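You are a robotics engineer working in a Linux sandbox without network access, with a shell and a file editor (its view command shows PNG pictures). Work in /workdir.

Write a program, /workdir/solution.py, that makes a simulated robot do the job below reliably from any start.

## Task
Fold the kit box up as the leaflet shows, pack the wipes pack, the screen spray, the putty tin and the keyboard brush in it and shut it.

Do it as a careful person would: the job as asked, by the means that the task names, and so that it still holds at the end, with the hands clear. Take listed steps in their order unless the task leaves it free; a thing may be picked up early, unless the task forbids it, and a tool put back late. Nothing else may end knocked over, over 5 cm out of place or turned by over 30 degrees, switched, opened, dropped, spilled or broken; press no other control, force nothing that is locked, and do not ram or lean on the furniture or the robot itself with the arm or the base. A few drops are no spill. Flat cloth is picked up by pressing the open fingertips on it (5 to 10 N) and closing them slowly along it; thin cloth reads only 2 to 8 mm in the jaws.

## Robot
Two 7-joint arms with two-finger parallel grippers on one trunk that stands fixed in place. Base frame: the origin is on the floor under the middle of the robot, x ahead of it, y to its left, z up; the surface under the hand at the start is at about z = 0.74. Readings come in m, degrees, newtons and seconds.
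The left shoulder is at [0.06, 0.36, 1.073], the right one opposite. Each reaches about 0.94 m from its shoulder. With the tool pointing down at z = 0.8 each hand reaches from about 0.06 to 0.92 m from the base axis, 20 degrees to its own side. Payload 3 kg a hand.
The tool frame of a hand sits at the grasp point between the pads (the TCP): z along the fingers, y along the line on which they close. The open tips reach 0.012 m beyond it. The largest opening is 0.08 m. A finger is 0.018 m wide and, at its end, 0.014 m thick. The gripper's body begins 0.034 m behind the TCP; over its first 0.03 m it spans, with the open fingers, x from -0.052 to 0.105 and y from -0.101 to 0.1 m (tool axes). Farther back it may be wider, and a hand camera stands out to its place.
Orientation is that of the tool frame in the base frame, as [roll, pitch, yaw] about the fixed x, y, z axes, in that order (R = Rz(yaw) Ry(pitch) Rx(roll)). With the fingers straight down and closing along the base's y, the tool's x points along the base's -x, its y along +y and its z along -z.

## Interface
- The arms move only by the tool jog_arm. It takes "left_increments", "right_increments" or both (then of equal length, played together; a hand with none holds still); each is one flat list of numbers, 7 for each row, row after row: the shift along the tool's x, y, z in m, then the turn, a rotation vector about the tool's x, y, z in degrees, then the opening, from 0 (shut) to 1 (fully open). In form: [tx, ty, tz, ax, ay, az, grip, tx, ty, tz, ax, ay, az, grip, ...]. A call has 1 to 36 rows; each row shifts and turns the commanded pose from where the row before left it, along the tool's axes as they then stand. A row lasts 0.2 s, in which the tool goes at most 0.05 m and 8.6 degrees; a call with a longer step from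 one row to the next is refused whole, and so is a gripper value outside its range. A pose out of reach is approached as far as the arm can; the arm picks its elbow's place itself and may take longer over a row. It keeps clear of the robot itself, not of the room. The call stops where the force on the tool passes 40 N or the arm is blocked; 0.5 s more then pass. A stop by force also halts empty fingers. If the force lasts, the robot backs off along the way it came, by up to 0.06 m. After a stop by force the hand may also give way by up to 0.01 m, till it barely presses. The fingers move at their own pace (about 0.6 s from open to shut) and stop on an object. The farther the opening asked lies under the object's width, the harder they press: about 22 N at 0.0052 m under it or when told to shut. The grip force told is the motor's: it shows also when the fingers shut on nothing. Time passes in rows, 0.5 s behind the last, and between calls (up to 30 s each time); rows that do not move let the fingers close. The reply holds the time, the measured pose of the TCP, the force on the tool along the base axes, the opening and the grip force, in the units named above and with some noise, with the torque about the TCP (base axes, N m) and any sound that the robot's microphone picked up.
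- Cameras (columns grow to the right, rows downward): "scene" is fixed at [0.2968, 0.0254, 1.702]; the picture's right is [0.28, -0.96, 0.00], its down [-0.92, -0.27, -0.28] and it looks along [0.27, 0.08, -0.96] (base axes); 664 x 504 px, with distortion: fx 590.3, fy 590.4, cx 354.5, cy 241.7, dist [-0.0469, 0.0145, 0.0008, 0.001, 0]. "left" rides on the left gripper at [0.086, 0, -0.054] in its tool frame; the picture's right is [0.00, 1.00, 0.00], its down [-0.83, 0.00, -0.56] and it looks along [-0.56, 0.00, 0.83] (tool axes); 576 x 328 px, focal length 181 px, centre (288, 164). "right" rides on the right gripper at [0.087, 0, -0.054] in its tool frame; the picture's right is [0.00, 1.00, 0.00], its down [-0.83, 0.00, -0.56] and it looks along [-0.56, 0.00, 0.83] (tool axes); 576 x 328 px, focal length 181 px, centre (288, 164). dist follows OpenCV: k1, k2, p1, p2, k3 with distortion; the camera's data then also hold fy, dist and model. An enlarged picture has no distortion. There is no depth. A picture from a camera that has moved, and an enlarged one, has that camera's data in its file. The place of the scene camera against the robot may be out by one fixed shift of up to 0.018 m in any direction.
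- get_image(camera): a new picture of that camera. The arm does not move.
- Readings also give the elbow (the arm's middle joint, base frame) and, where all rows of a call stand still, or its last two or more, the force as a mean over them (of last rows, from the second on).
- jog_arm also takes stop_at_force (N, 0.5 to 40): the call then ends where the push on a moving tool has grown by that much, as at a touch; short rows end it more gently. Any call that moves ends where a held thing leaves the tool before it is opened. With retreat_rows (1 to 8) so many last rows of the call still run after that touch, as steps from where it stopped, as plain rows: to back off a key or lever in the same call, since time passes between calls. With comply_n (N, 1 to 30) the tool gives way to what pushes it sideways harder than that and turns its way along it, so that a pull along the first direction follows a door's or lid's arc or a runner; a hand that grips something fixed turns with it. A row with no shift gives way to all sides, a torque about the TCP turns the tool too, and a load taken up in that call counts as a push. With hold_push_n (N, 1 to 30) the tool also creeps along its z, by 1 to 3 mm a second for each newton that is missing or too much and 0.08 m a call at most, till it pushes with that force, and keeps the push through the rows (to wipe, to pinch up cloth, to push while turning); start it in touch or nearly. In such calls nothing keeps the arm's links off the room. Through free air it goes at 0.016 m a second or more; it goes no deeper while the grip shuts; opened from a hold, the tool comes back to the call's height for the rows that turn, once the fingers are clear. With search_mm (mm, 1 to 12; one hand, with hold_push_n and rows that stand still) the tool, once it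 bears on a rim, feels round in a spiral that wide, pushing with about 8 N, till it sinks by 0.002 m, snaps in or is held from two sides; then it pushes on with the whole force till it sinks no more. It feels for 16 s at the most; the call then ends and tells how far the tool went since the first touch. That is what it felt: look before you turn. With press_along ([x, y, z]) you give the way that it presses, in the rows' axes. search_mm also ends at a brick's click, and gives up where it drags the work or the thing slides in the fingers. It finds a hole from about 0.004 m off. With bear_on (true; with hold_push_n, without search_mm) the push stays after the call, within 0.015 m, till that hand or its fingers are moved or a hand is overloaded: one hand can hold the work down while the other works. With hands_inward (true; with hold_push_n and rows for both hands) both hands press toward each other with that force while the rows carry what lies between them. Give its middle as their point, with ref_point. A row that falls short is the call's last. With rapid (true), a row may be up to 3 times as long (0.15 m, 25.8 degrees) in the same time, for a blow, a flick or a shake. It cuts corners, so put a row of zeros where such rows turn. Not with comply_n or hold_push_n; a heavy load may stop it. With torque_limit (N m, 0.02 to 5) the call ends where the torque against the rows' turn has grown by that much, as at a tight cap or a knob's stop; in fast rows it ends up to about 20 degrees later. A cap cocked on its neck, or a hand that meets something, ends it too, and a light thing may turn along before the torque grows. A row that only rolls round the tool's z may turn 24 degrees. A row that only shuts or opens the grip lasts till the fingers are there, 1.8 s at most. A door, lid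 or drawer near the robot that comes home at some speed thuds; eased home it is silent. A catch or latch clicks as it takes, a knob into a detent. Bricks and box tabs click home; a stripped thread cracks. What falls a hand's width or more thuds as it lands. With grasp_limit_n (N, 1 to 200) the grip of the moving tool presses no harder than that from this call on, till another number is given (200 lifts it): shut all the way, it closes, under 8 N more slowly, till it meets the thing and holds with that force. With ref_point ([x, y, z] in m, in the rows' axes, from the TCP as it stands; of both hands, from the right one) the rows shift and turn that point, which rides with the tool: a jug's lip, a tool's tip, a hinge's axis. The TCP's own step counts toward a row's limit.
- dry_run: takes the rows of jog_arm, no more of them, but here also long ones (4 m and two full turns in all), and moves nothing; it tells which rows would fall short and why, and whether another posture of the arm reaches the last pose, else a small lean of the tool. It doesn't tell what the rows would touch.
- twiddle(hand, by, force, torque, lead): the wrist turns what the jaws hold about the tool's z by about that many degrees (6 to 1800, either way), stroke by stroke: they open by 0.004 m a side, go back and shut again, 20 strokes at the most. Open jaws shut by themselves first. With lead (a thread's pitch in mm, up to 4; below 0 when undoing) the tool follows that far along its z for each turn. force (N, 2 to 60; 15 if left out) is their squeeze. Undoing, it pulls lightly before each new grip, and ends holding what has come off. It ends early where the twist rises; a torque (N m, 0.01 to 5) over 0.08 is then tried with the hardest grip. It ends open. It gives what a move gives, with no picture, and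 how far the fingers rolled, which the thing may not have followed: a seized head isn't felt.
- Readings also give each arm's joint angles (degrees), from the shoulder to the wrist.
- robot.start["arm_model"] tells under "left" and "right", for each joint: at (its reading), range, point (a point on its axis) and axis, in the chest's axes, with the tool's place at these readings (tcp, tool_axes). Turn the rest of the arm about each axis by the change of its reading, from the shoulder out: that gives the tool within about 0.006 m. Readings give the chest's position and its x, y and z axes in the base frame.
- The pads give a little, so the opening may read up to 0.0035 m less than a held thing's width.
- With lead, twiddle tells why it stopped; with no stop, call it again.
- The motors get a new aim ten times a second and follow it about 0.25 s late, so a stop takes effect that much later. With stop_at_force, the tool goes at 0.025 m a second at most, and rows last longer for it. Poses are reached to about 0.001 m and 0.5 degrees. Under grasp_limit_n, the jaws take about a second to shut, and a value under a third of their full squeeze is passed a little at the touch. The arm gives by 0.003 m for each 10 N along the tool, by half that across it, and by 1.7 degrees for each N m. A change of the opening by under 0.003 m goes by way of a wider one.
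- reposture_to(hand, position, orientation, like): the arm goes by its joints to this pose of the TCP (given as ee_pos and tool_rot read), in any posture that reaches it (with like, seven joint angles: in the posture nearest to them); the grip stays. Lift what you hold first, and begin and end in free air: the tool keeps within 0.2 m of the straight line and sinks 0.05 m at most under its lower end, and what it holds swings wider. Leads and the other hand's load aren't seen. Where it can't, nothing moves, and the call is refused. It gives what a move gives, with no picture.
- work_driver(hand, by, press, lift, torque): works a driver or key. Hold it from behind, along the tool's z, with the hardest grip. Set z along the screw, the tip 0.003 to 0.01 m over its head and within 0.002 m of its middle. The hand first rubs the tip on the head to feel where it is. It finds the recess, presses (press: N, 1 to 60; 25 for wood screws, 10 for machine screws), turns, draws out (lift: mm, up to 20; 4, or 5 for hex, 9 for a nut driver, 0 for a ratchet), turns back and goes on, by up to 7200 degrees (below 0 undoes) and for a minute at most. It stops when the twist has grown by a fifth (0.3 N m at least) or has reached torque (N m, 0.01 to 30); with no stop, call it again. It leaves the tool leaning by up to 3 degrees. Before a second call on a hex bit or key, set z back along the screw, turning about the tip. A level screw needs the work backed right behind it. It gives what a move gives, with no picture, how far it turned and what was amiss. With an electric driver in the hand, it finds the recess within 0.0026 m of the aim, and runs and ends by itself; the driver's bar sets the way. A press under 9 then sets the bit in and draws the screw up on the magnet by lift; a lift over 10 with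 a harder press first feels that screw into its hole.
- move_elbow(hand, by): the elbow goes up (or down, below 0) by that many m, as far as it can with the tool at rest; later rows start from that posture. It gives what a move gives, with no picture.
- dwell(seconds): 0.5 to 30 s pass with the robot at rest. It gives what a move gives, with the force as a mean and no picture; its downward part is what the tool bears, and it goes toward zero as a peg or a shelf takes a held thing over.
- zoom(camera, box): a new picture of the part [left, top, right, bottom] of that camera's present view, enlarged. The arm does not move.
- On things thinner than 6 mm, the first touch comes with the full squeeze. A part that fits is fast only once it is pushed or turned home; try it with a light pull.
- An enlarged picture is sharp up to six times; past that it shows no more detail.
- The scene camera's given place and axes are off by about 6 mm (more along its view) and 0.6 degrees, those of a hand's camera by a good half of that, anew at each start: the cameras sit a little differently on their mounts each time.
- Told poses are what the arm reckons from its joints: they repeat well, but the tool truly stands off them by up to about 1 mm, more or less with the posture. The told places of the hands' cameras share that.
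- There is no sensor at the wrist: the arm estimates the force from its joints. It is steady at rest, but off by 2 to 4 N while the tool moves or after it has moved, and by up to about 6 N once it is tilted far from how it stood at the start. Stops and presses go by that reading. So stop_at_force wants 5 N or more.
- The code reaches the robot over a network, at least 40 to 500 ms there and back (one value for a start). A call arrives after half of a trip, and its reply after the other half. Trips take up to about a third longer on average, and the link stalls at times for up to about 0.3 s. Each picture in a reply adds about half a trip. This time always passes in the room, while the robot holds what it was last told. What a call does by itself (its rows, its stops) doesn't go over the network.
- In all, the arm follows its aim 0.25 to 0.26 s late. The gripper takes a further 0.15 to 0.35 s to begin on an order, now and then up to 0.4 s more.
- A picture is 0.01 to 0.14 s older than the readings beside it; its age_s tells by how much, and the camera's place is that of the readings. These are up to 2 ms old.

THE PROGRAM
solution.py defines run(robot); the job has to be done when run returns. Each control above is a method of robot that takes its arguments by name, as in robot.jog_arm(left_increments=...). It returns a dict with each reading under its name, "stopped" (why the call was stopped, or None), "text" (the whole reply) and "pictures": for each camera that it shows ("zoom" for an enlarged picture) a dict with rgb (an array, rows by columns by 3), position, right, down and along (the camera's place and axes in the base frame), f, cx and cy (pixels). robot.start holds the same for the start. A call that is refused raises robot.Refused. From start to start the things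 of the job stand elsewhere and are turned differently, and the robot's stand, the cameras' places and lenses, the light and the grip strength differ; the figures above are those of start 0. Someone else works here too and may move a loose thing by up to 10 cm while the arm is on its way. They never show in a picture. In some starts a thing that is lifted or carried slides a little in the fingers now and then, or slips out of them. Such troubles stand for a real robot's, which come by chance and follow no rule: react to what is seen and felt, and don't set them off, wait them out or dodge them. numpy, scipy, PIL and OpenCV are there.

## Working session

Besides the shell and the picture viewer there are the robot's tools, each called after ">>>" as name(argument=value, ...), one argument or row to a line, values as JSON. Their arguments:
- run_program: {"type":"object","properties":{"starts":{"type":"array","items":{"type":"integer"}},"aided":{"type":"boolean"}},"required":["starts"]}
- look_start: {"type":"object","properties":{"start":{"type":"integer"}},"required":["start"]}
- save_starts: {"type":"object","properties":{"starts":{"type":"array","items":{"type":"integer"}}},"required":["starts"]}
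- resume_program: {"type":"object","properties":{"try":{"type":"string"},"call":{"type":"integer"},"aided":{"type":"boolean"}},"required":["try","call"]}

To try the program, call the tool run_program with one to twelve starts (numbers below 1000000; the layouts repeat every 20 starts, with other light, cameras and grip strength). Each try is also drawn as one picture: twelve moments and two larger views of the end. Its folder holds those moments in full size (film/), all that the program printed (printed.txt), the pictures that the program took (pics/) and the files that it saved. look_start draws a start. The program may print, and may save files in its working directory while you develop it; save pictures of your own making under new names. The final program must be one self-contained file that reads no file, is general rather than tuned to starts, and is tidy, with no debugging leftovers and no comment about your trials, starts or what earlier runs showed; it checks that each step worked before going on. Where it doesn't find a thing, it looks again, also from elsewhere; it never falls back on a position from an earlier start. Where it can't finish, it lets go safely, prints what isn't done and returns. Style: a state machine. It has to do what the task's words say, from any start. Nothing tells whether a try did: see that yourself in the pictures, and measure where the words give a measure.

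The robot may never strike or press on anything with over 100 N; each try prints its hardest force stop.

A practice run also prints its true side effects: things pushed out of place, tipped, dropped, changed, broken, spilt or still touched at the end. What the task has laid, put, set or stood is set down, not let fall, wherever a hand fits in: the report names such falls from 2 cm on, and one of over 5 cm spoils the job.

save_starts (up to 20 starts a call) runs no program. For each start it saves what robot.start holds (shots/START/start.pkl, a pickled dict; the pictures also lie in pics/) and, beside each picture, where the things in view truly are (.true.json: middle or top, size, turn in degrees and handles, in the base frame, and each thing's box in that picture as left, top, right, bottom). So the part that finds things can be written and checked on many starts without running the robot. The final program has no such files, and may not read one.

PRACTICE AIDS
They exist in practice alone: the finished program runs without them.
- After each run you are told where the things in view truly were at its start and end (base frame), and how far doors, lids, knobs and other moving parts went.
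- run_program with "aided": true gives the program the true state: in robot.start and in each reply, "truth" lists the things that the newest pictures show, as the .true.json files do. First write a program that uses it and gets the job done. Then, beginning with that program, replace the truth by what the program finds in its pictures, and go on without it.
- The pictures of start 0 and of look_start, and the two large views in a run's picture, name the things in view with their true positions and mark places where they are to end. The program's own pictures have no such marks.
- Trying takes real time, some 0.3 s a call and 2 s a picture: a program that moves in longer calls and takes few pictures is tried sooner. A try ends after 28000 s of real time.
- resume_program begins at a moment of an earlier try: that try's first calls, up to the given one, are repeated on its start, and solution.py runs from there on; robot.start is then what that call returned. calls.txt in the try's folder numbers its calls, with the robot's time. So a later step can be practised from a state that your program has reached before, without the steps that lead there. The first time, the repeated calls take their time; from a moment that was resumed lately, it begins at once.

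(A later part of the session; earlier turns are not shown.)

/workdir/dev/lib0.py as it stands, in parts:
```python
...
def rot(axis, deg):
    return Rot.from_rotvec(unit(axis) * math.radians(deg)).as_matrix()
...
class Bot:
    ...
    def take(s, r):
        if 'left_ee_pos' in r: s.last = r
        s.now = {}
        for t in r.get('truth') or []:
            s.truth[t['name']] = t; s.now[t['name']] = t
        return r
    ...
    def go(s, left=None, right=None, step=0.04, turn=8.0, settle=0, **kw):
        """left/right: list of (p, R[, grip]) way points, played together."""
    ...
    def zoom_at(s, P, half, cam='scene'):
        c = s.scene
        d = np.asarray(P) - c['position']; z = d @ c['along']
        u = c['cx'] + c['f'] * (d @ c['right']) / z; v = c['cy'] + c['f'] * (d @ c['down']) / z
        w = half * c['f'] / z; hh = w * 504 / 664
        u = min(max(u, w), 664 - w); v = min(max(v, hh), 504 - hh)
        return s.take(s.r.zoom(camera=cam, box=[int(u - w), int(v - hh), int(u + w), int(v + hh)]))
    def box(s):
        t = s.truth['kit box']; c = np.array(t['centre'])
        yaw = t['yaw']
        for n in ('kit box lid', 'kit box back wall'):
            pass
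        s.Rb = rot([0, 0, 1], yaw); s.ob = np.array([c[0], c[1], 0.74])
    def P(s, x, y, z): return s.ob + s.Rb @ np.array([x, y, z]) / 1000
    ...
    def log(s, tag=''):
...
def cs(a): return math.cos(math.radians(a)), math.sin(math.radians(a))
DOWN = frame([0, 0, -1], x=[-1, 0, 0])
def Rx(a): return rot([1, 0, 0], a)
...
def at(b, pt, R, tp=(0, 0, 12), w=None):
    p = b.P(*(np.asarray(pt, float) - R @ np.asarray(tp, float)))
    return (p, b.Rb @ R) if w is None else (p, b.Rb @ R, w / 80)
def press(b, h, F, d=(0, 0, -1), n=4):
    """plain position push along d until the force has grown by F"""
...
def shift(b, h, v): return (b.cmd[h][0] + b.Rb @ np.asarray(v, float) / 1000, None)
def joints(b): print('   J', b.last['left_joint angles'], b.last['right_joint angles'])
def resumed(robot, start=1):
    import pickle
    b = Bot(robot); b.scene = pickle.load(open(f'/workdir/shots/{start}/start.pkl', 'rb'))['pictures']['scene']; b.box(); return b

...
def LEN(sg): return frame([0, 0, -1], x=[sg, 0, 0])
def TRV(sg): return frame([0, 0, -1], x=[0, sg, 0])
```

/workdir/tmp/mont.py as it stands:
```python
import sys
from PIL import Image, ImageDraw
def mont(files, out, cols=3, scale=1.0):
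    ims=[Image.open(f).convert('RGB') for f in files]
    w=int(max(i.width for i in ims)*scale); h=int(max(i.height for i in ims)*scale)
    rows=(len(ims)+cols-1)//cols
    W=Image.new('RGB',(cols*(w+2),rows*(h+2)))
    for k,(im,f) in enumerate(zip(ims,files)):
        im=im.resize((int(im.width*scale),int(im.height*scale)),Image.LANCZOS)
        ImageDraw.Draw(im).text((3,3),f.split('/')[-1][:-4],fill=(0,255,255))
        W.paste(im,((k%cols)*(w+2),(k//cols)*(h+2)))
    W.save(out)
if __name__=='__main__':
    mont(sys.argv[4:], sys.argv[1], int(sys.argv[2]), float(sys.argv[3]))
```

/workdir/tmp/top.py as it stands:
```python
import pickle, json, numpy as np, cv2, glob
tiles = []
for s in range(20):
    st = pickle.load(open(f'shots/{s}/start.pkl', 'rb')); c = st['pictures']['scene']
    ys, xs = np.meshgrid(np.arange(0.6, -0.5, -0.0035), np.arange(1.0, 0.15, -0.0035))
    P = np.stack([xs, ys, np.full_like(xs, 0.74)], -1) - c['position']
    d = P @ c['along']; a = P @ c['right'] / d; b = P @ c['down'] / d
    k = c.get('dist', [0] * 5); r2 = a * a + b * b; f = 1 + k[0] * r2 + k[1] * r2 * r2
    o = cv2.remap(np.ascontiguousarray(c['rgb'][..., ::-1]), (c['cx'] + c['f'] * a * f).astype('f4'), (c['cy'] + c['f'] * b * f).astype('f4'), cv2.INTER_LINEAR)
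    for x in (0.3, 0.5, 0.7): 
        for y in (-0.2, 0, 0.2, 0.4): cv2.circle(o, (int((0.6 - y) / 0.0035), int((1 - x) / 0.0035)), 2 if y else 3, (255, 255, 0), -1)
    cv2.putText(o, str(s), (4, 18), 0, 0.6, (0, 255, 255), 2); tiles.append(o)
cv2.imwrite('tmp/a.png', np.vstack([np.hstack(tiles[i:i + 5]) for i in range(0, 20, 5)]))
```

View /workdir/runs/031_start1/film.png

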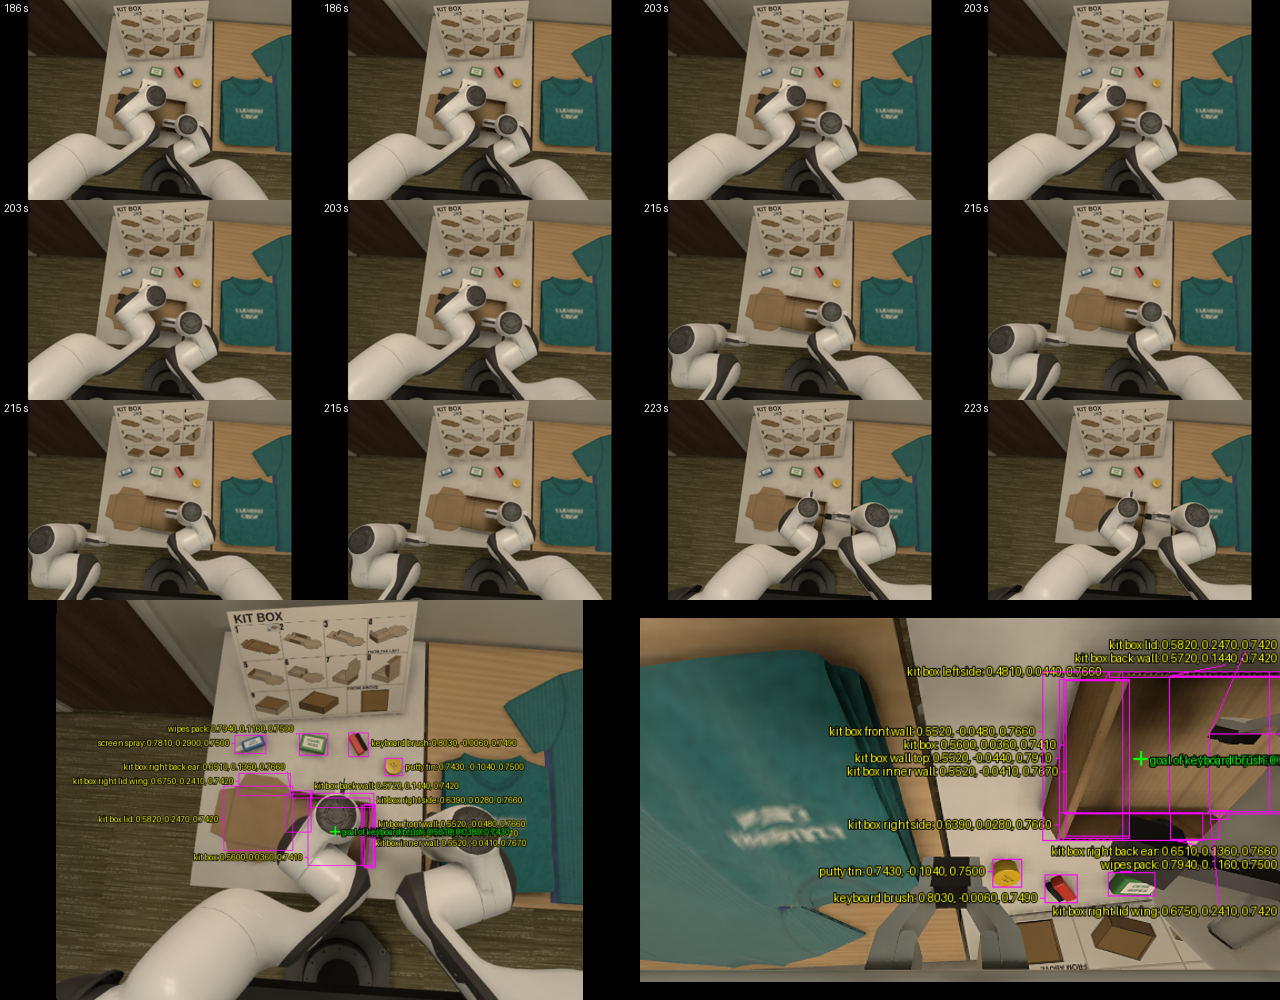

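```bash
cd /workdir && python3 tmp/mont.py tmp/a.png 2 1.0 runs/002_start1/pics/00[1-4]_zoom.png; cat tmp/ev.py; cat tmp/t2.py | head -60
```

```text
import sys; sys.path.insert(0, 'tmp')
from t2 import *
LAY = {1: (563, 41, -6), 2: (528, 44, 30), 3: (422, -13, 18), 5: (416, -25, -18), 6: (437, 152, -19), 9: (545, -61, 32), 10: (390, -70, 12), 16: (497, 20, 6), 17: (511, -153, 10), 12: (458, -203, 19)}
def world(s, pt, R, tp=(0, 0, 12)):
    x, y, yaw = LAY[s]; Rb = Rz(yaw)
    return np.array([x, y, 740]) / 1000 + Rb @ (np.asarray(pt, float) - R @ np.asarray(tp, float)) / 1000, Rb @ R
def solve(h, p, R):
    yaw = math.degrees(math.atan2(-R[1, 0], -R[0, 0])) * (1 if h == 'left' else -1)
    if yaw > 100: yaw -= 360
    q0 = np.array([30, 35, 6, 125, -8, 25, max(-190, 40 + yaw)], float)
    if yaw < -130: q0[[0, 2, 4]] = -5, 30, -35
    return ik(h, p, R, q0)
def check(name, L, R_):
    out = []
    for s in LAY:
        ql, el = solve('left', *world(s, *L)); qr, er = solve('right', *world(s, *R_))
        c = near(ql, qr, 1)[0]; out.append(f"{s}:{c[0]}" + (f"{c[1][:2]}{c[2][:2]}" if c[0] < 30 else '') + (f"(L!{el:.0f})" if el > 1 else '') + (f"(R!{er:.0f})" if er > 1 else ''))
    print(name, ' '.join(out))
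if __name__ == '__main__':
    for Y in (30, -20, -60):
        check(f'lift2 LEN y{Y}', ((100, 150, 3), LEN(1)), ((-50, Y, 165), LEN(-1)))
        check(f'lift2 TRV y{Y}', ((100, 150, 3), LEN(1)), ((-55, Y, 165), TRV(-1)))
        check(f'lift1 LEN y{Y}', ((-100, 150, 3), LEN(-1)), ((45, Y, 165), LEN(-1)))
    check('over', ((0, 215, 3), TRV(1)), ((55, 68, 32), TRV(-1)))
    check('over', ((0, 215, 3), TRV(1)), ((-55, 68, 32), TRV(-1)))
    check('over', ((0, 215, 3), TRV(1)), ((-150, 68, 10), TRV(-1)))
import sys; sys.path.insert(0, 'tmp')
from ik import *
np.set_printoptions(precision=0)
def axes(h, q):
    m = model(h); R = np.eye(3); out = []
    for i in range(7):
        out.append(R @ unit(m['axis'][i])); R = R @ rot(m['axis'][i], q[i] - m['at'][i])
    return out
def segs(h, q, side=-1):
    p, R, P = fk(h, q); A = axes(h, q); W = P[4]; f = A[4] * np.sign(A[4] @ (P[3] - W)); s = A[5] * side; x, y, z = R.T
    return dict(fore=(W + f * 0.36, W + f * 0.24, 0.06), strut=(W + f * 0.2 + s * 0.075, W + s * 0.09, 0.035), j6=(W - s * 0.02, W + s * 0.08, 0.05),
                wrist=(W, p - z * 0.207, 0.048), flange=(p - z * 0.24, p - z * 0.11, 0.046),
                bar=(p - z * 0.064 + y * 0.072, p - z * 0.064 - y * 0.072, 0.033), cam=(p - z * 0.06 - x * 0.025, p - z * 0.06 + x * 0.078, 0.03))
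def sd(a, b):
    t = np.linspace(0, 1, 15)[:, None]; A = a[0] + t * (a[1] - a[0]); B = b[0] + t * (b[1] - b[0])
    return np.linalg.norm(A[:, None] - B[None], axis=2).min() - a[2] - b[2]
def near(ql, qr, n=3, sl=-1, sr=-1):
    L, R = segs('left', ql, sl), segs('right', qr, sr)
    return sorted((round(sd(L[a], R[b]) * 1000), a, b) for a in L for b in R)[:n]
if __name__ == '__main__':
    print(model('right')['axis'][5], model('left')['axis'][5])
    for ql, qr in (([-21.8,77.3,68.3,82.2,-73.8,71,-130.6], [40.9,46.1,11,100.2,-13.8,35.5,65.9]), ([-37.9,76.8,65.7,98.4,-79.5,64.5,-131.1], [35.3,30.4,12.9,110.9,-10.3,39.7,60.4]), ([48.8, 44.5, -39.1, 89.1, 31.7, 57.8, 118.8], [32.4, 16.1, 15.6, 125.5, -7.1, 39.1, 59.0]),
        ([-11.8, 51.2, 30.1, 99.7, -38.0, 39.4, -147.8], [38.6, 28.5, 8.1, 114.6, -6.4, 37.4, 57.9]), ([61.1, 31.7, -28.1, 137.0, -38.0, -4.8, 71.2], [9.6, 61.7, 33.3, 73.4, -17.4, 68.9, -133.4])):
        for s in (-1, 1): print(s, near(ql, qr, 3, s, s))
```

View /workdir/tmp/a.png

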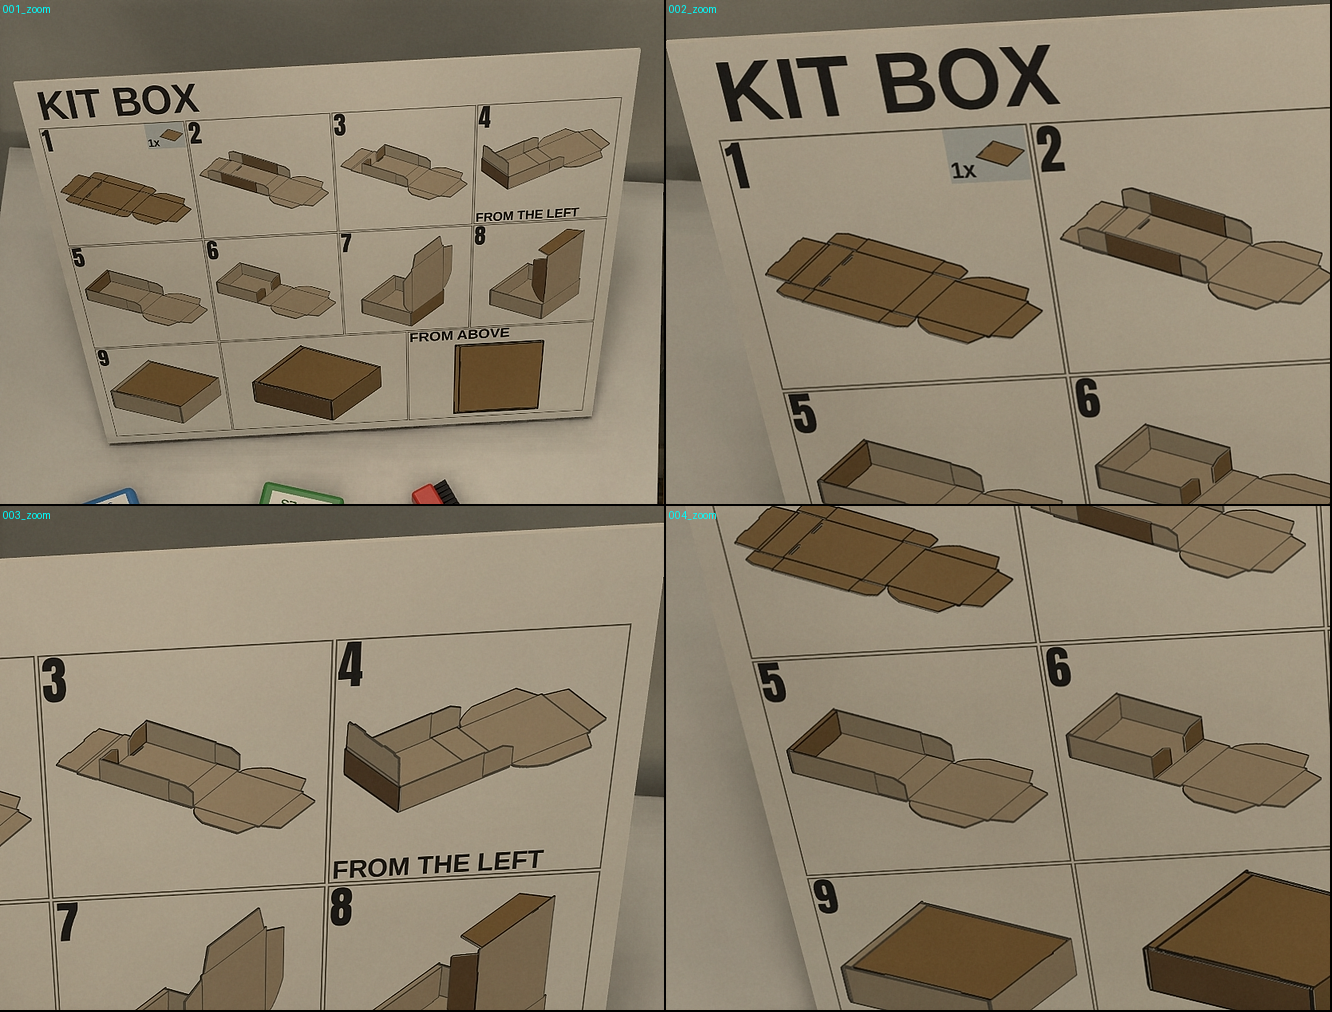

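```bash
cd /workdir && grep -h -E "^(135|125|e140|rel|150|160|e115)" runs/0[12]*/printed.txt | cut -c1-260 | head -50
```

```text
rel t=83 | L [-122.5    0.2   33.7] F[ 0.3 -1.1  0.8] w60 | R [123.   -0.6  33.5] F[ 0.4 -0.7  1. ] w60 | lbe=1 lfe=0 ls=42 rs=52 box[4.  0.4 1. ] yaw-6 tilt0
rel t=88 | L [-118.4   -0.5   38.7] F[ 1.8 -0.7  0.6] w60 | R [116.   -0.4  38.5] F[-0.7 -1.1  0.8] w60 | lbe=1 lfe=0 ls=43 rbe=-1 rfe=-1 rs=70 box[9.9 1.  1. ] yaw-6 tilt0
rel t=131 | L [-118.2   -0.6   38.6] F[ 2.1 -0.6  0.9] w60 | R [116.2  -0.5  38.5] F[-1.1  0.1  0.7] w60 | lbe=1 lfe=0 ls=45 rbe=-1 rfe=-1 rs=80 box[13.9  1.5  1. ] yaw-6 tilt0
rel t=95 | L [-94.   -1.9  44.1] F[-2.4 -1.2  0.3] w60 | R [103.   -2.8  38.5] F[0.4 1.  0.2] w60 | lbe=1 lfe=0 ls=62 rbe=-1 rfe=-1 rs=101 box[16.   0.7  4. ] yaw-6 tilt1
rel t=100 | L [-93.9  -1.8  44. ] F[-1.3 -1.2 -0.1] w60 | R [102.6  -2.7  38.9] F[ 0.7 -0.  -0.3] w60 | lbe=1 lfe=0 ls=63 rbe=-1 rfe=-1 rs=99 box[14.9  1.6  4. ] yaw-6 tilt2
rel t=105 | L [-93.9  -1.8  44. ] F[-0.7 -1.1  0.7] w60 | R [102.8  -2.4  39.4] F[-0.1 -0.8  0.7] w60 | lbe=1 lfe=0 ls=63 rbe=-1 rfe=-1 rs=98 box[14.9  1.6  4. ] yaw-6 tilt2
135 t=79 | L [-91.8  -0.3  33.3] F[-7.3 -0.5  2.3] w60 | R [70.2  0.6 45.3] F[11.6  1.3 13.3] w60 | lbe=1 lfe=0 ls=44 rbe=-12 rfe=-12 rs=143 box[32.1  0.4  1. ] yaw-6 tilt0
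rel t=82 | L [-133.5   -0.6   22.5] F[ 1.3 -1.3  2.2] w60 | R [120.8   2.1  46.3] F[-4.1 -0.8 13.9] w60 | bw=0 lbe=1 lfe=0 ls=22 rbe=-8 rfe=-8 rs=141 box[83.3  1.7  1. ] yaw-5 tilt0
135 t=87 | L [-62.1  -0.1  34.5] F[-1.2 -1.1  0.2] w60 | R [112.7   3.6  45.4] F[ 1.4 -0.4  5.8] w60 | bw=0 fw=0 lbe=1 ls=22 rbe=-14 rfe=-14 rs=142 box[76.1  3.   1. ] yaw-6 tilt0
rel t=97 | L [-120.    -0.    38.7] F[ 0.4  0.5 -0.4] w60 | R [116.2   4.2  38.3] F[-11.5  -0.2  29.6] w60 | bw=1 fw=1 lbe=1 ls=22 rbe=-38 rfe=-38 rs=152 box[85.1  3.9  1. ] yaw-6 tilt0
e140 t=114 | L [-13.9 114.   15. ] F[-4.2  2.7 12.9] w80 | R [ 39.7 -70.2  33.2] F[ 0.1 -1.5 -1.3] w0 | lbe=0 llw=1 rbe=-17 rfe=140 rs=86 wt=1 box[-4.2  1.6  1. ] yaw-8 tilt0
rel t=116 | L [-13.7 113.7  15.2] F[-3.6  2.4 13.1] w80 | R [  74.5 -131.3   98.4] F[ 0.  -1.  -1.5] w0 | lbe=0 llw=1 ls=22 rbe=-17 rfe=73 wt=1 box[-4.2  1.6  1. ] yaw-8 tilt0
e140 t=124 | L [-13.5 113.5  15.2] F[-3.2  2.1 12.3] w80 | R [-68.9 -70.2  33.7] F[ 1.3 -0.4  0.1] w0 | lbe=0 ls=22 rbe=-17 rfe=73 wt=1 box[-4.2  1.6  1. ] yaw-8 tilt0
rel t=126 | L [-13.4 113.5  15.2] F[-2.8  2.1 12.6] w80 | R [-102.5 -131.2   98.7] F[ 0.6  0.1 -0.3] w0 | lbe=0 llw=1 ls=22 rbe=-17 wt=1 box[-4.2  1.6  1. ] yaw-8 tilt0
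125 t=82 | L [-68.9  -0.4  41.9] F[-4.9 -0.7  0.3] w70 | R [71.4  0.2 42.8] F[ 2.6 -0.5  2. ] w70 | lbe=1 lfe=0 ls=116 rs=133 box[ 9.1 -0.1  1. ] yaw-6 tilt0
135 t=84 | L [-61.   -0.6  40.9] F[-5.7 -1.5  1.1] w70 | R [64.6 -0.1 43.2] F[ 2.6 -2.3  5.6] w70 | ls=129 rbe=-2 rfe=-2 rs=137 box[7.  0.7 1. ] yaw-6 tilt0
rel t=91 | L [-118.9   -0.6   39.1] F[ 1.5 -1.1 -0.8] w70 | R [120.3   0.9  38.7] F[-2.  -0.3  0.3] w70 | ls=75 rbe=-1 rfe=-1 rs=80 box[4.  0.4 1. ] yaw-6 tilt0
e140 t=109 | L [-0.2 98.5 15. ] F[-3.9  1.1 17.1] w80 | R [ 46.9 -68.7  37.5] F[-1.9 -0.4  1. ] w0 | ls=75 rbe=-1 rfe=140 rs=80 wt=1 box[0. 0. 1.] yaw-6 tilt0
rel t=112 | L [-0.1 98.5 15. ] F[-3.7  0.9 16.5] w80 | R [  81.  -129.8  102.3] F[ 0.3 -0.9 -1.5] w0 | ls=75 rbe=-1 rfe=75 rs=75 wt=1 box[0. 0. 1.] yaw-6 tilt0
e140 t=119 | L [ 0.6 98.5 14.9] F[-3.4  0.8 14.5] w80 | R [-47.1 -68.7  38.3] F[ 0.3 -1.2  1.2] w0 | lfe=137 ls=78 rbe=-1 rfe=75 wt=1 box[0. 0. 1.] yaw-6 tilt0
rel t=122 | L [ 0.6 98.5 14.9] F[-3.2  1.2 14.7] w80 | R [ -80.9 -129.9  103.1] F[0.2 0.7 0.7] w0 | lfe=70 ls=70 rbe=-1 rs=75 wt=1 box[0. 0. 1.] yaw-6 tilt0
rel t=138 | L [  1.4 100.3  15.1] F[-0.6  3.2 14.9] w80 | R [  -0.2 -197.    53.4] F[-0.5 -0.6  0.4] w0 | fw=14 iw=1 lfe=70 rbe=-1 rfe=75 rs=75 wt=6 box[0.8 2.1 1. ] yaw-6 tilt0
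e115 t=106 | L [41.7 99.3 14.9] F[-3.7  0.2 17.2] w80 | R [ 46.2 -83.7  37.1] F[-0.4 -2.2  1.3] w0 | rbe=-1 rfe=119 rlw=1 rs=89 wt=1 box[0. 0. 1.] yaw-7 tilt0
rel t=109 | L [41.8 99.3 14.9] F[-3.9 -0.3 17.3] w80 | R [  90.4 -130.9  102.1] F[-1.5 -0.5 -0.5] w0 | rbe=-1 rfe=61 rlw=1 rs=79 wt=1 box[0. 0. 1.] yaw-7 tilt0
e115 t=115 | L [42.2 99.2 15.1] F[-3.7 -0.3 16.3] w80 | R [-45.7 -83.6  37.7] F[-0.5 -0.9  0.5] w0 | lfe=115 ls=84 rbe=-1 rfe=61 rs=79 wt=1 box[1.  0.1 1. ] yaw-6 tilt0
rel t=117 | L [42.3 99.2 15.1] F[-2.8 -0.3 15. ] w80 | R [ -89.7 -131.5  102.1] F[-0.3 -1.  -0.6] w0 | lfe=59 rbe=-1 rlw=1 rs=79 wt=1 box[1.  0.1 1. ] yaw-6 tilt0
rel t=134 | L [ 43.4 101.8  15.1] F[-1.5  4.1 16.2] w80 | R [  -0.2 -198.    53.6] F[ 0.3  1.1 -1. ] w0 | fw=14 iw=1 lfe=59 rbe=-1 rfe=61 rlw=1 rs=73 wt=2 box[1.8 2.2 1. ] yaw-6 tilt0
```

```bash
cd /workdir && python3 tmp/top.py
```

```text
(no output)
```

View /workdir/tmp/a.png

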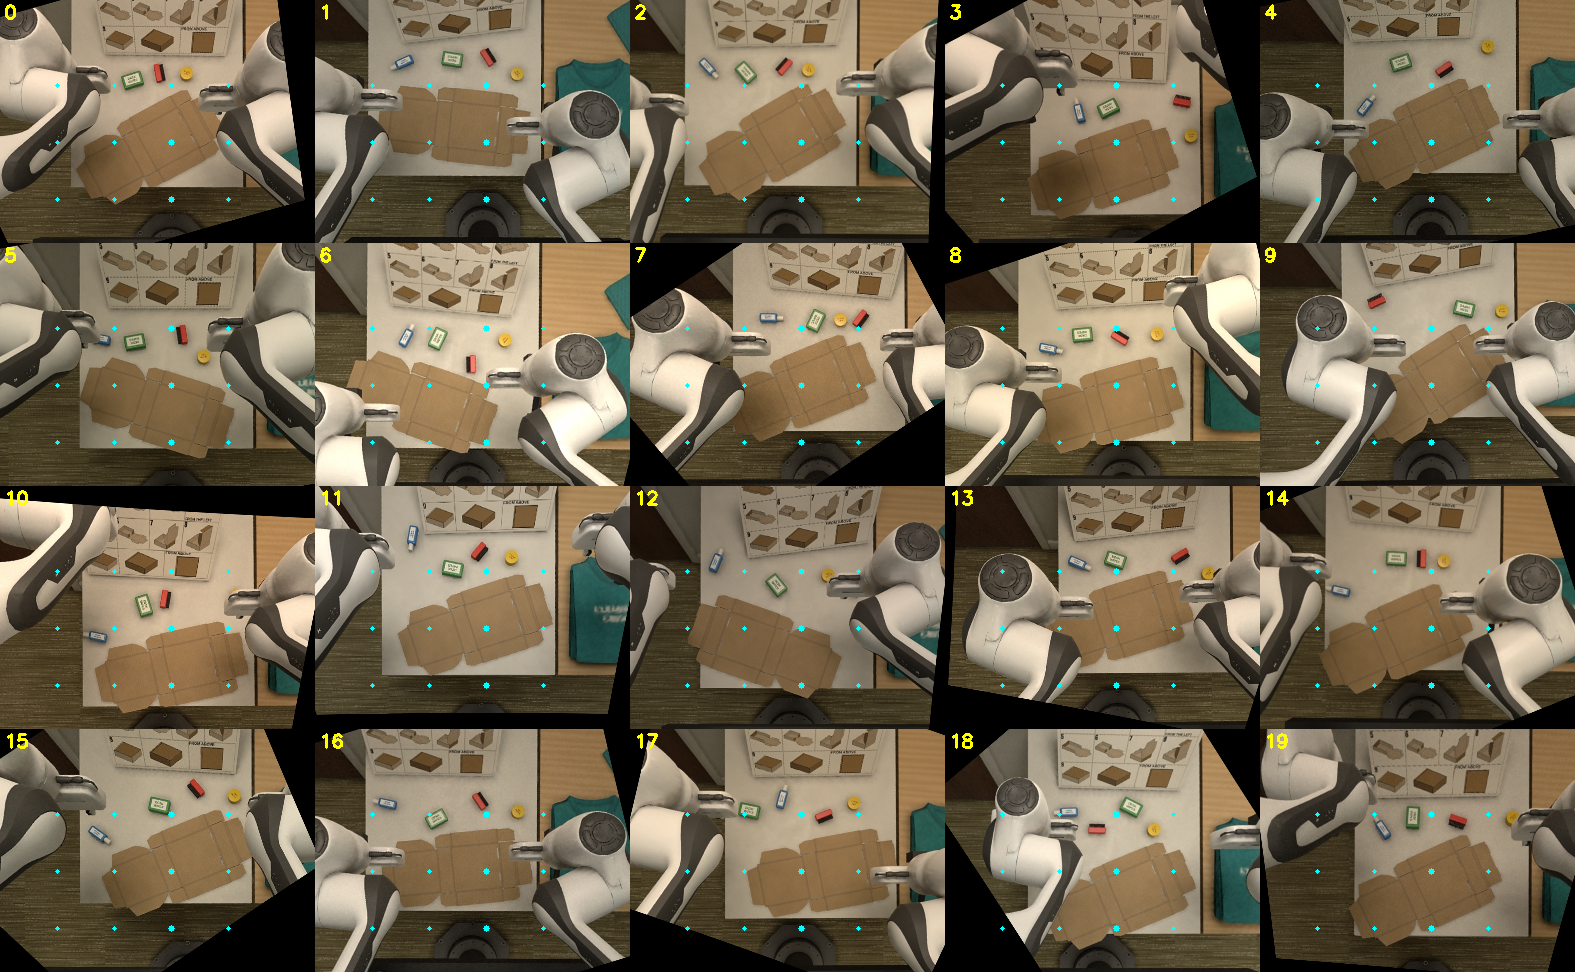

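```bash
cd /workdir && cat > dev/e19.py <<'EOF'

def about(pose, b, pivot, Rb, frac=1.0, axis=None, a=0):
    """pose (world) turned about an axis through pivot (box frame)"""
    p, R = pose; c = b.P(*pivot); ax = b.Rb @ np.asarray(axis, float)
    return (c + rot(ax, a) @ (p - c), rot(ax, a * frac) @ R)
def run(robot):
    b = resumed(robot)
    b.zoom_at(b.P(0, 150, 0), 0.17); b.box()
    TL = Rx(-15) @ TRV(1)
    b.go(right=[at(b, (0, -81, 80), TRV(-1), w=80), at(b, (0, -81, 55), TRV(-1))], left=[at(b, (-120, 200, 150), TRV(1), w=0), at(b, (-120, 140, 100), TL)], settle=1)
    press(b, 'right', 20); b.box(); b.log('held')
    for sg in (-1, 1):
        def ear(ph, extra=0, z=25):
            c, s = cs(ph); off = 17 * abs(c) + 8.6 * abs(s) + 1.5 + extra
            return at(b, (sg * (78.8 - 36 * s + off * c), 80.7 + 36 * c + off * s, z), TL)
        b.go(left=[ear(-10, 12, 90), ear(-10, 12)])
        b.go(left=[ear(p) for p in (0, 20, 40, 60, 80, 100, 120, 135, 145)], step=0.015, settle=1); b.log('e145')
        b.take(robot.dwell(seconds=2))
        b.go(left=[ear(p) for p in (120, 100, 80, 60)] + [ear(55, 10, 90)], step=0.02); b.log('rel')
    b.go(right=[at(b, (0, -81, 90), TRV(-1)), at(b, (0, -81, 90), DOWN, w=30), at(b, (0, -81, 26), DOWN), (None, None, 0)], settle=3); b.log('pinch')
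    home = b.cmd['right']
    for sg in (-1, 1):
        b.go(left=[at(b, (sg * 60, 220, 70), TRV(1), w=60), at(b, (sg * 95, 220, 50), LEN(sg)), at(b, (sg * 95, 220, 5), LEN(sg))], settle=1)
        press(b, 'left', 28); b.log('pin')
        f = lambda a: about(home, b, (sg * 74.5, 0, 1.5), None, 0.75, (0, sg, 0), a)
        b.go(right=[f(a) for a in (10, 20, 30, 40, 50)], step=0.02, settle=1); b.log('roll'); joints(b)
        b.go(right=[f(a) for a in (40, 30, 22)], step=0.02, settle=1); b.log('back')
        b.go(left=[shift(b, 'left', (0, 0, 10)), shift(b, 'left', (sg * 5, 0, 60))], step=0.01)
        b.go(right=[f(a) for a in (10, 0)], step=0.02, settle=1); b.log('down')
    b.go(left=[at(b, (0, 312, 70), TRV(1), w=70), at(b, (0, 312, 5), TRV(1))], settle=1)
    press(b, 'left', 28); b.log('pin')
    def f(a):
        p, R = home; c = b.P(0, 291, 1.5); B = b.P(0, 108, 1.5); ax = b.Rb @ np.array([-1., 0, 0])
        B2 = c + rot(ax, a) @ (B - c); t = max(a * 0.6, a - 14)
        return (B2 + rot(ax, t) @ (p - B), rot(ax, t) @ R)
    b.go(right=[f(a) for a in (10, 20, 30, 40, 48)], step=0.03, settle=1); b.log('pitch'); joints(b)
    b.go(right=[f(a) for a in (40, 30, 20)], step=0.03, settle=1); b.log('back')
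    b.go(left=[shift(b, 'left', (0, 0, 10)), shift(b, 'left', (0, 5, 60))], step=0.01)
    b.go(right=[f(a) for a in (10, 0)], step=0.02, settle=1); b.log('down')
    b.go(right=[(None, None, 0.4)] * 3 + [shift(b, 'right', (0, 0, 70))], settle=1); b.log('free')
EOF
cat dev/lib0.py dev/e19.py > solution.py
```

```text
(no output)
```

>>> resume_program(
  try="031_start1",
  call=88,
  aided=true,
)

```text
start 1: the program ran to its end; ended at 316 s after 40 calls; force stops 0; side effects: none; picture: runs/036_start1/film.png
truly, at the start (base frame, m): kit box middle [0.563, 0.041, 0.741], turned -6.0 degrees; wipes pack middle [0.794, 0.116, 0.75], turned 81.0 degrees; kit box inside top [0.563, 0.043, 0.743], turned -6.0 degrees; screen spray middle [0.781, 0.29, 0.75], turned 24.0 degrees; putty tin middle [0.743, -0.104, 0.75], turned -140.0 degrees; keyboard brush middle [0.803, -0.006, 0.749], turned -148.0 degrees; kit box inner wall middle [0.546, -0.122, 0.741], turned to 0.0 degrees (shut 90.0, open 0.0); kit box wall top middle [0.549, -0.095, 0.741], turned to -0.0 degrees (shut 90.0, open 0.0); kit box front wall middle [0.552, -0.067, 0.741], turned to -0.0 degrees (shut 90.0, open 0.0); kit box left front ear middle [0.449, -0.057, 0.741], turned to -0.0 degrees (shut 90.0, open 0.0); kit box lid middle [0.586, 0.252, 0.741], turned to 0.0 degrees (shut 90.0, open 0.0); kit box lid flap middle [0.596, 0.351, 0.741], turned to 0.0 degrees (shut 90.0, open 0.0); kit box right front ear middle [0.655, -0.079, 0.741], turned to -0.0 degrees (shut 90.0, open 0.0); kit box right lid wing middle [0.679, 0.246, 0.741], turned to 0.0 degrees (shut 90.0, open 0.0); kit box left lid wing middle [0.493, 0.265, 0.741], turned to 0.0 degrees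 (shut 90.0, open 0.0); kit box back wall middle [0.575, 0.149, 0.741], turned to -0.0 degrees (shut 90.0, open 0.0)
truly, at the end (base frame, m): kit box middle [0.562, 0.036, 0.742], turned -6.0 degrees; wipes pack middle [0.794, 0.116, 0.75], turned 81.0 degrees; kit box inside top [0.562, 0.038, 0.743], turned -6.0 degrees; screen spray middle [0.781, 0.29, 0.75], turned 24.0 degrees; putty tin middle [0.743, -0.104, 0.75], turned -140.0 degrees; keyboard brush middle [0.803, -0.006, 0.749], turned -148.0 degrees; kit box lid flap middle [0.595, 0.345, 0.748], turned to 17.8 degrees (shut 90.0, open 0.0); kit box wall top middle [0.554, -0.044, 0.791], turned to 86.0 degrees (shut 90.0, open 0.0); kit box inner wall middle [0.554, -0.04, 0.767], turned to 93.1 degrees (shut 90.0, open 0.0); kit box front wall middle [0.553, -0.048, 0.766], turned to 89.4 degrees (shut 90.0, open 0.0); kit box left front ear middle [0.504, -0.039, 0.766], turned to 89.6 degrees (shut 90.0, open 0.0); kit box lid middle [0.585, 0.247, 0.741], turned to 0.0 degrees (shut 90.0, open 0.0); kit box left side middle [0.483, 0.045, 0.766], turned to 89.1 degrees (shut 90.0, open 0.0); kit box right side middle [0.641, 0.028, 0.766], turned to 89.1 degrees (shut 90.0, open 0.0); kit box left lid wing middle [0.493, 0.26, 0.746], turned to 14.9 degrees (shut 90.0, open 0.0); kit box right lid wing middle [0.678, 0.241, 0.746], turned to 14.1 degrees (shut 90.0, open 0.0)
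truly, parts that move: kit box inner wall turns from 90 (shut) to 0 (open) degrees: 0 at the start, 0 to 104.5 on the way, 93.1 at the end; kit box wall top turns from 90 (shut) to 0 (open) degrees: -0 at the start, -0 to 87.9 on the way, 86 at the end; kit box front wall turns from 90 (shut) to 0 (open) degrees: -0 at the start, -0 to 90.6 on the way, 89.4 at the end; kit box left front ear turns from 90 (shut) to 0 (open) degrees: -0 at the start, -0 to 90.8 on the way, 89.6 at the end; kit box lid turns from 90 (shut) to 0 (open) degrees: 0 at the start, -2.3 to 3.1 on the way, 0 at the end; kit box lid flap turns from 90 (shut) to 0 (open) degrees: 0 at the start, 0 to 44.7 on the way, 17.8 at the end; kit box right front ear turns from 90 (shut) to 0 (open) degrees: -0 at the start, -0 to -0 on the way, -0 at the end; kit box right lid wing turns from 90 (shut) to 0 (open) degrees: 0 at the start, -0.1 to 33.9 on the way, 14.1 at the end
F[ 5.5 -3.2  2.8] w10 | fw=90 iw=93 lbe=78 lfe=90 llw=36 ls=89 l=3 rs=89 wt=88 box[-26.9  -2.8  53. ] yaw-9 tilt37
   J [32.1, 25.9, -13.5, 144.3, 31.9, 11.6, -18.5] [99.2, 43.8, -56.6, 140.8, -13.2, -7.2, 77.7]
back t=270 | L [-92.3 220.   15.3] F[-3.3  0.2 26.1] w60 | R [-19.6 -81.5  63.7] F[-0.1 -3.5  0.6] w10 | fw=90 iw=93 lbe=78 lfe=90 llw=15 ls=89 l=1 rs=89 wt=88 box[-5.9 -1.6 26. ] yaw-7 tilt16
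down t=274 | L [-98.9 220.1  65.6] F[ 0.5 -0.6 -0.1] w60 | R [ -0.7 -80.   38.8] F[-0.3 -0.5  3. ] w10 | fw=90 iw=93 lbe=78 lfe=90 llw=15 ls=89 rs=89 wt=88 box[-0.1  1.   2. ] yaw-6 tilt0
pin t=285 | L [ 96.9 220.5  14.8] F[-9.6  2.4 26.8] w60 | R [ -1.  -80.2  38.8] F[2.  1.7 1.4] w9 | fw=90 iw=93 lfe=90 ls=89 rbe=80 rs=89 wt=88 box[-0.1  1.   2. ] yaw-6 tilt0
roll t=287 | L [100.1 220.1  15.7] F[-0.8 -2.  24.2] w60 | R [ 51.7 -82.2  81.8] F[-4.7 -4.2  2.7] w10 | fw=90 iw=93 lfe=90 ls=89 l=2 rbe=80 rlw=34 rs=89 wt=88 box[26.4 -2.3 50. ] yaw-4 tilt36
   J [2.3, 43.4, 8.1, 105.9, -10.6, 30.8, -167.7] [18.2, 53.5, 8.3, 73.5, 11.5, 86.6, 26.7]
back t=289 | L [ 99.2 220.5  15. ] F[-3.1  0.4 24. ] w60 | R [ 18.4 -80.9  63.1] F[ 1.9  0.9 -1.1] w10 | fw=90 iw=93 lfe=90 ls=89 l=1 rbe=80 rlw=14 rs=89 wt=88 box[ 8.2 -1.2 24. ] yaw-5 tilt15
down t=293 | L [100.8 221.1  62.3] F[ 0.9 -0.8  0.8] w60 | R [ -0.3 -80.9  39.1] F[-2.1 -1.4  5.5] w9 | fw=90 iw=93 lfe=90 ls=89 rbe=80 rlw=14 rs=89 wt=88 box[1.  0.1 1. ] yaw-6 tilt0
pin t=303 | L [  0.8 312.4  14.7] F[-10.   -0.7  28.4] w70 | R [ -0.5 -80.9  39. ] F[1.4 1.2 2.5] w9 | fw=90 iw=93 lfe=90 llw=15 ls=89 rlw=14 rs=89 wt=88 box[0. 0. 2.] yaw-6 tilt0
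pitch t=306 | L [  1.5 312.3  14.8] F[-9.1 -1.  27.7] w70 | R [ -1.7  31.6 273.8] F[ 0.9 -1.4  1.9] w10 | fw=90 iw=93 lfe=90 llw=15 ls=89 l=-2 flap=45 rlw=14 rs=89 wt=87 box[  0.1  75.4 196. ] yaw-7 tilt36
   J [9.3, 32.9, -6.5, 127.4, 10.0, 20.0, -101.9] [50.7, 44.4, -6.0, 60.5, -16.8, 102.7, 52.0]
back t=309 | L [  1.7 312.6  14.8] F[-7.8 -2.6 27.1] w70 | R [ -1.4 -58.2 138.8] F[ 2.9 -0.3  0.1] w10 | fw=90 iw=94 lfe=90 llw=15 ls=89 l=-2 flap=18 rlw=14 rs=89 wt=87 box[ 0.7 12.1 83. ] yaw-6 tilt14
down t=313 | L [  0.5 317.4  63. ] F[-0.6  0.4 -0.7] w70 | R [  0.  -80.7  39.1] F[ 1.  -0.9  3.2] w10 | fw=90 iw=94 lfe=90 llw=15 ls=89 flap=18 rlw=14 rs=89 wt=87 box[1.  0.1 2. ] yaw-6 tilt0
free t=316 | L [  0.5 317.3  62.9] F[ 0.8 -0.  -0.1] w70 | R [ -0.9 -80.4 107.8] F[-0.3 -0.8  1.4] w32 | fw=89 iw=93 lfe=90 llw=15 ls=89 flap=18 rlw=14 rs=89 wt=86 box[1.  0.1 2. ] yaw-6 tilt0
```

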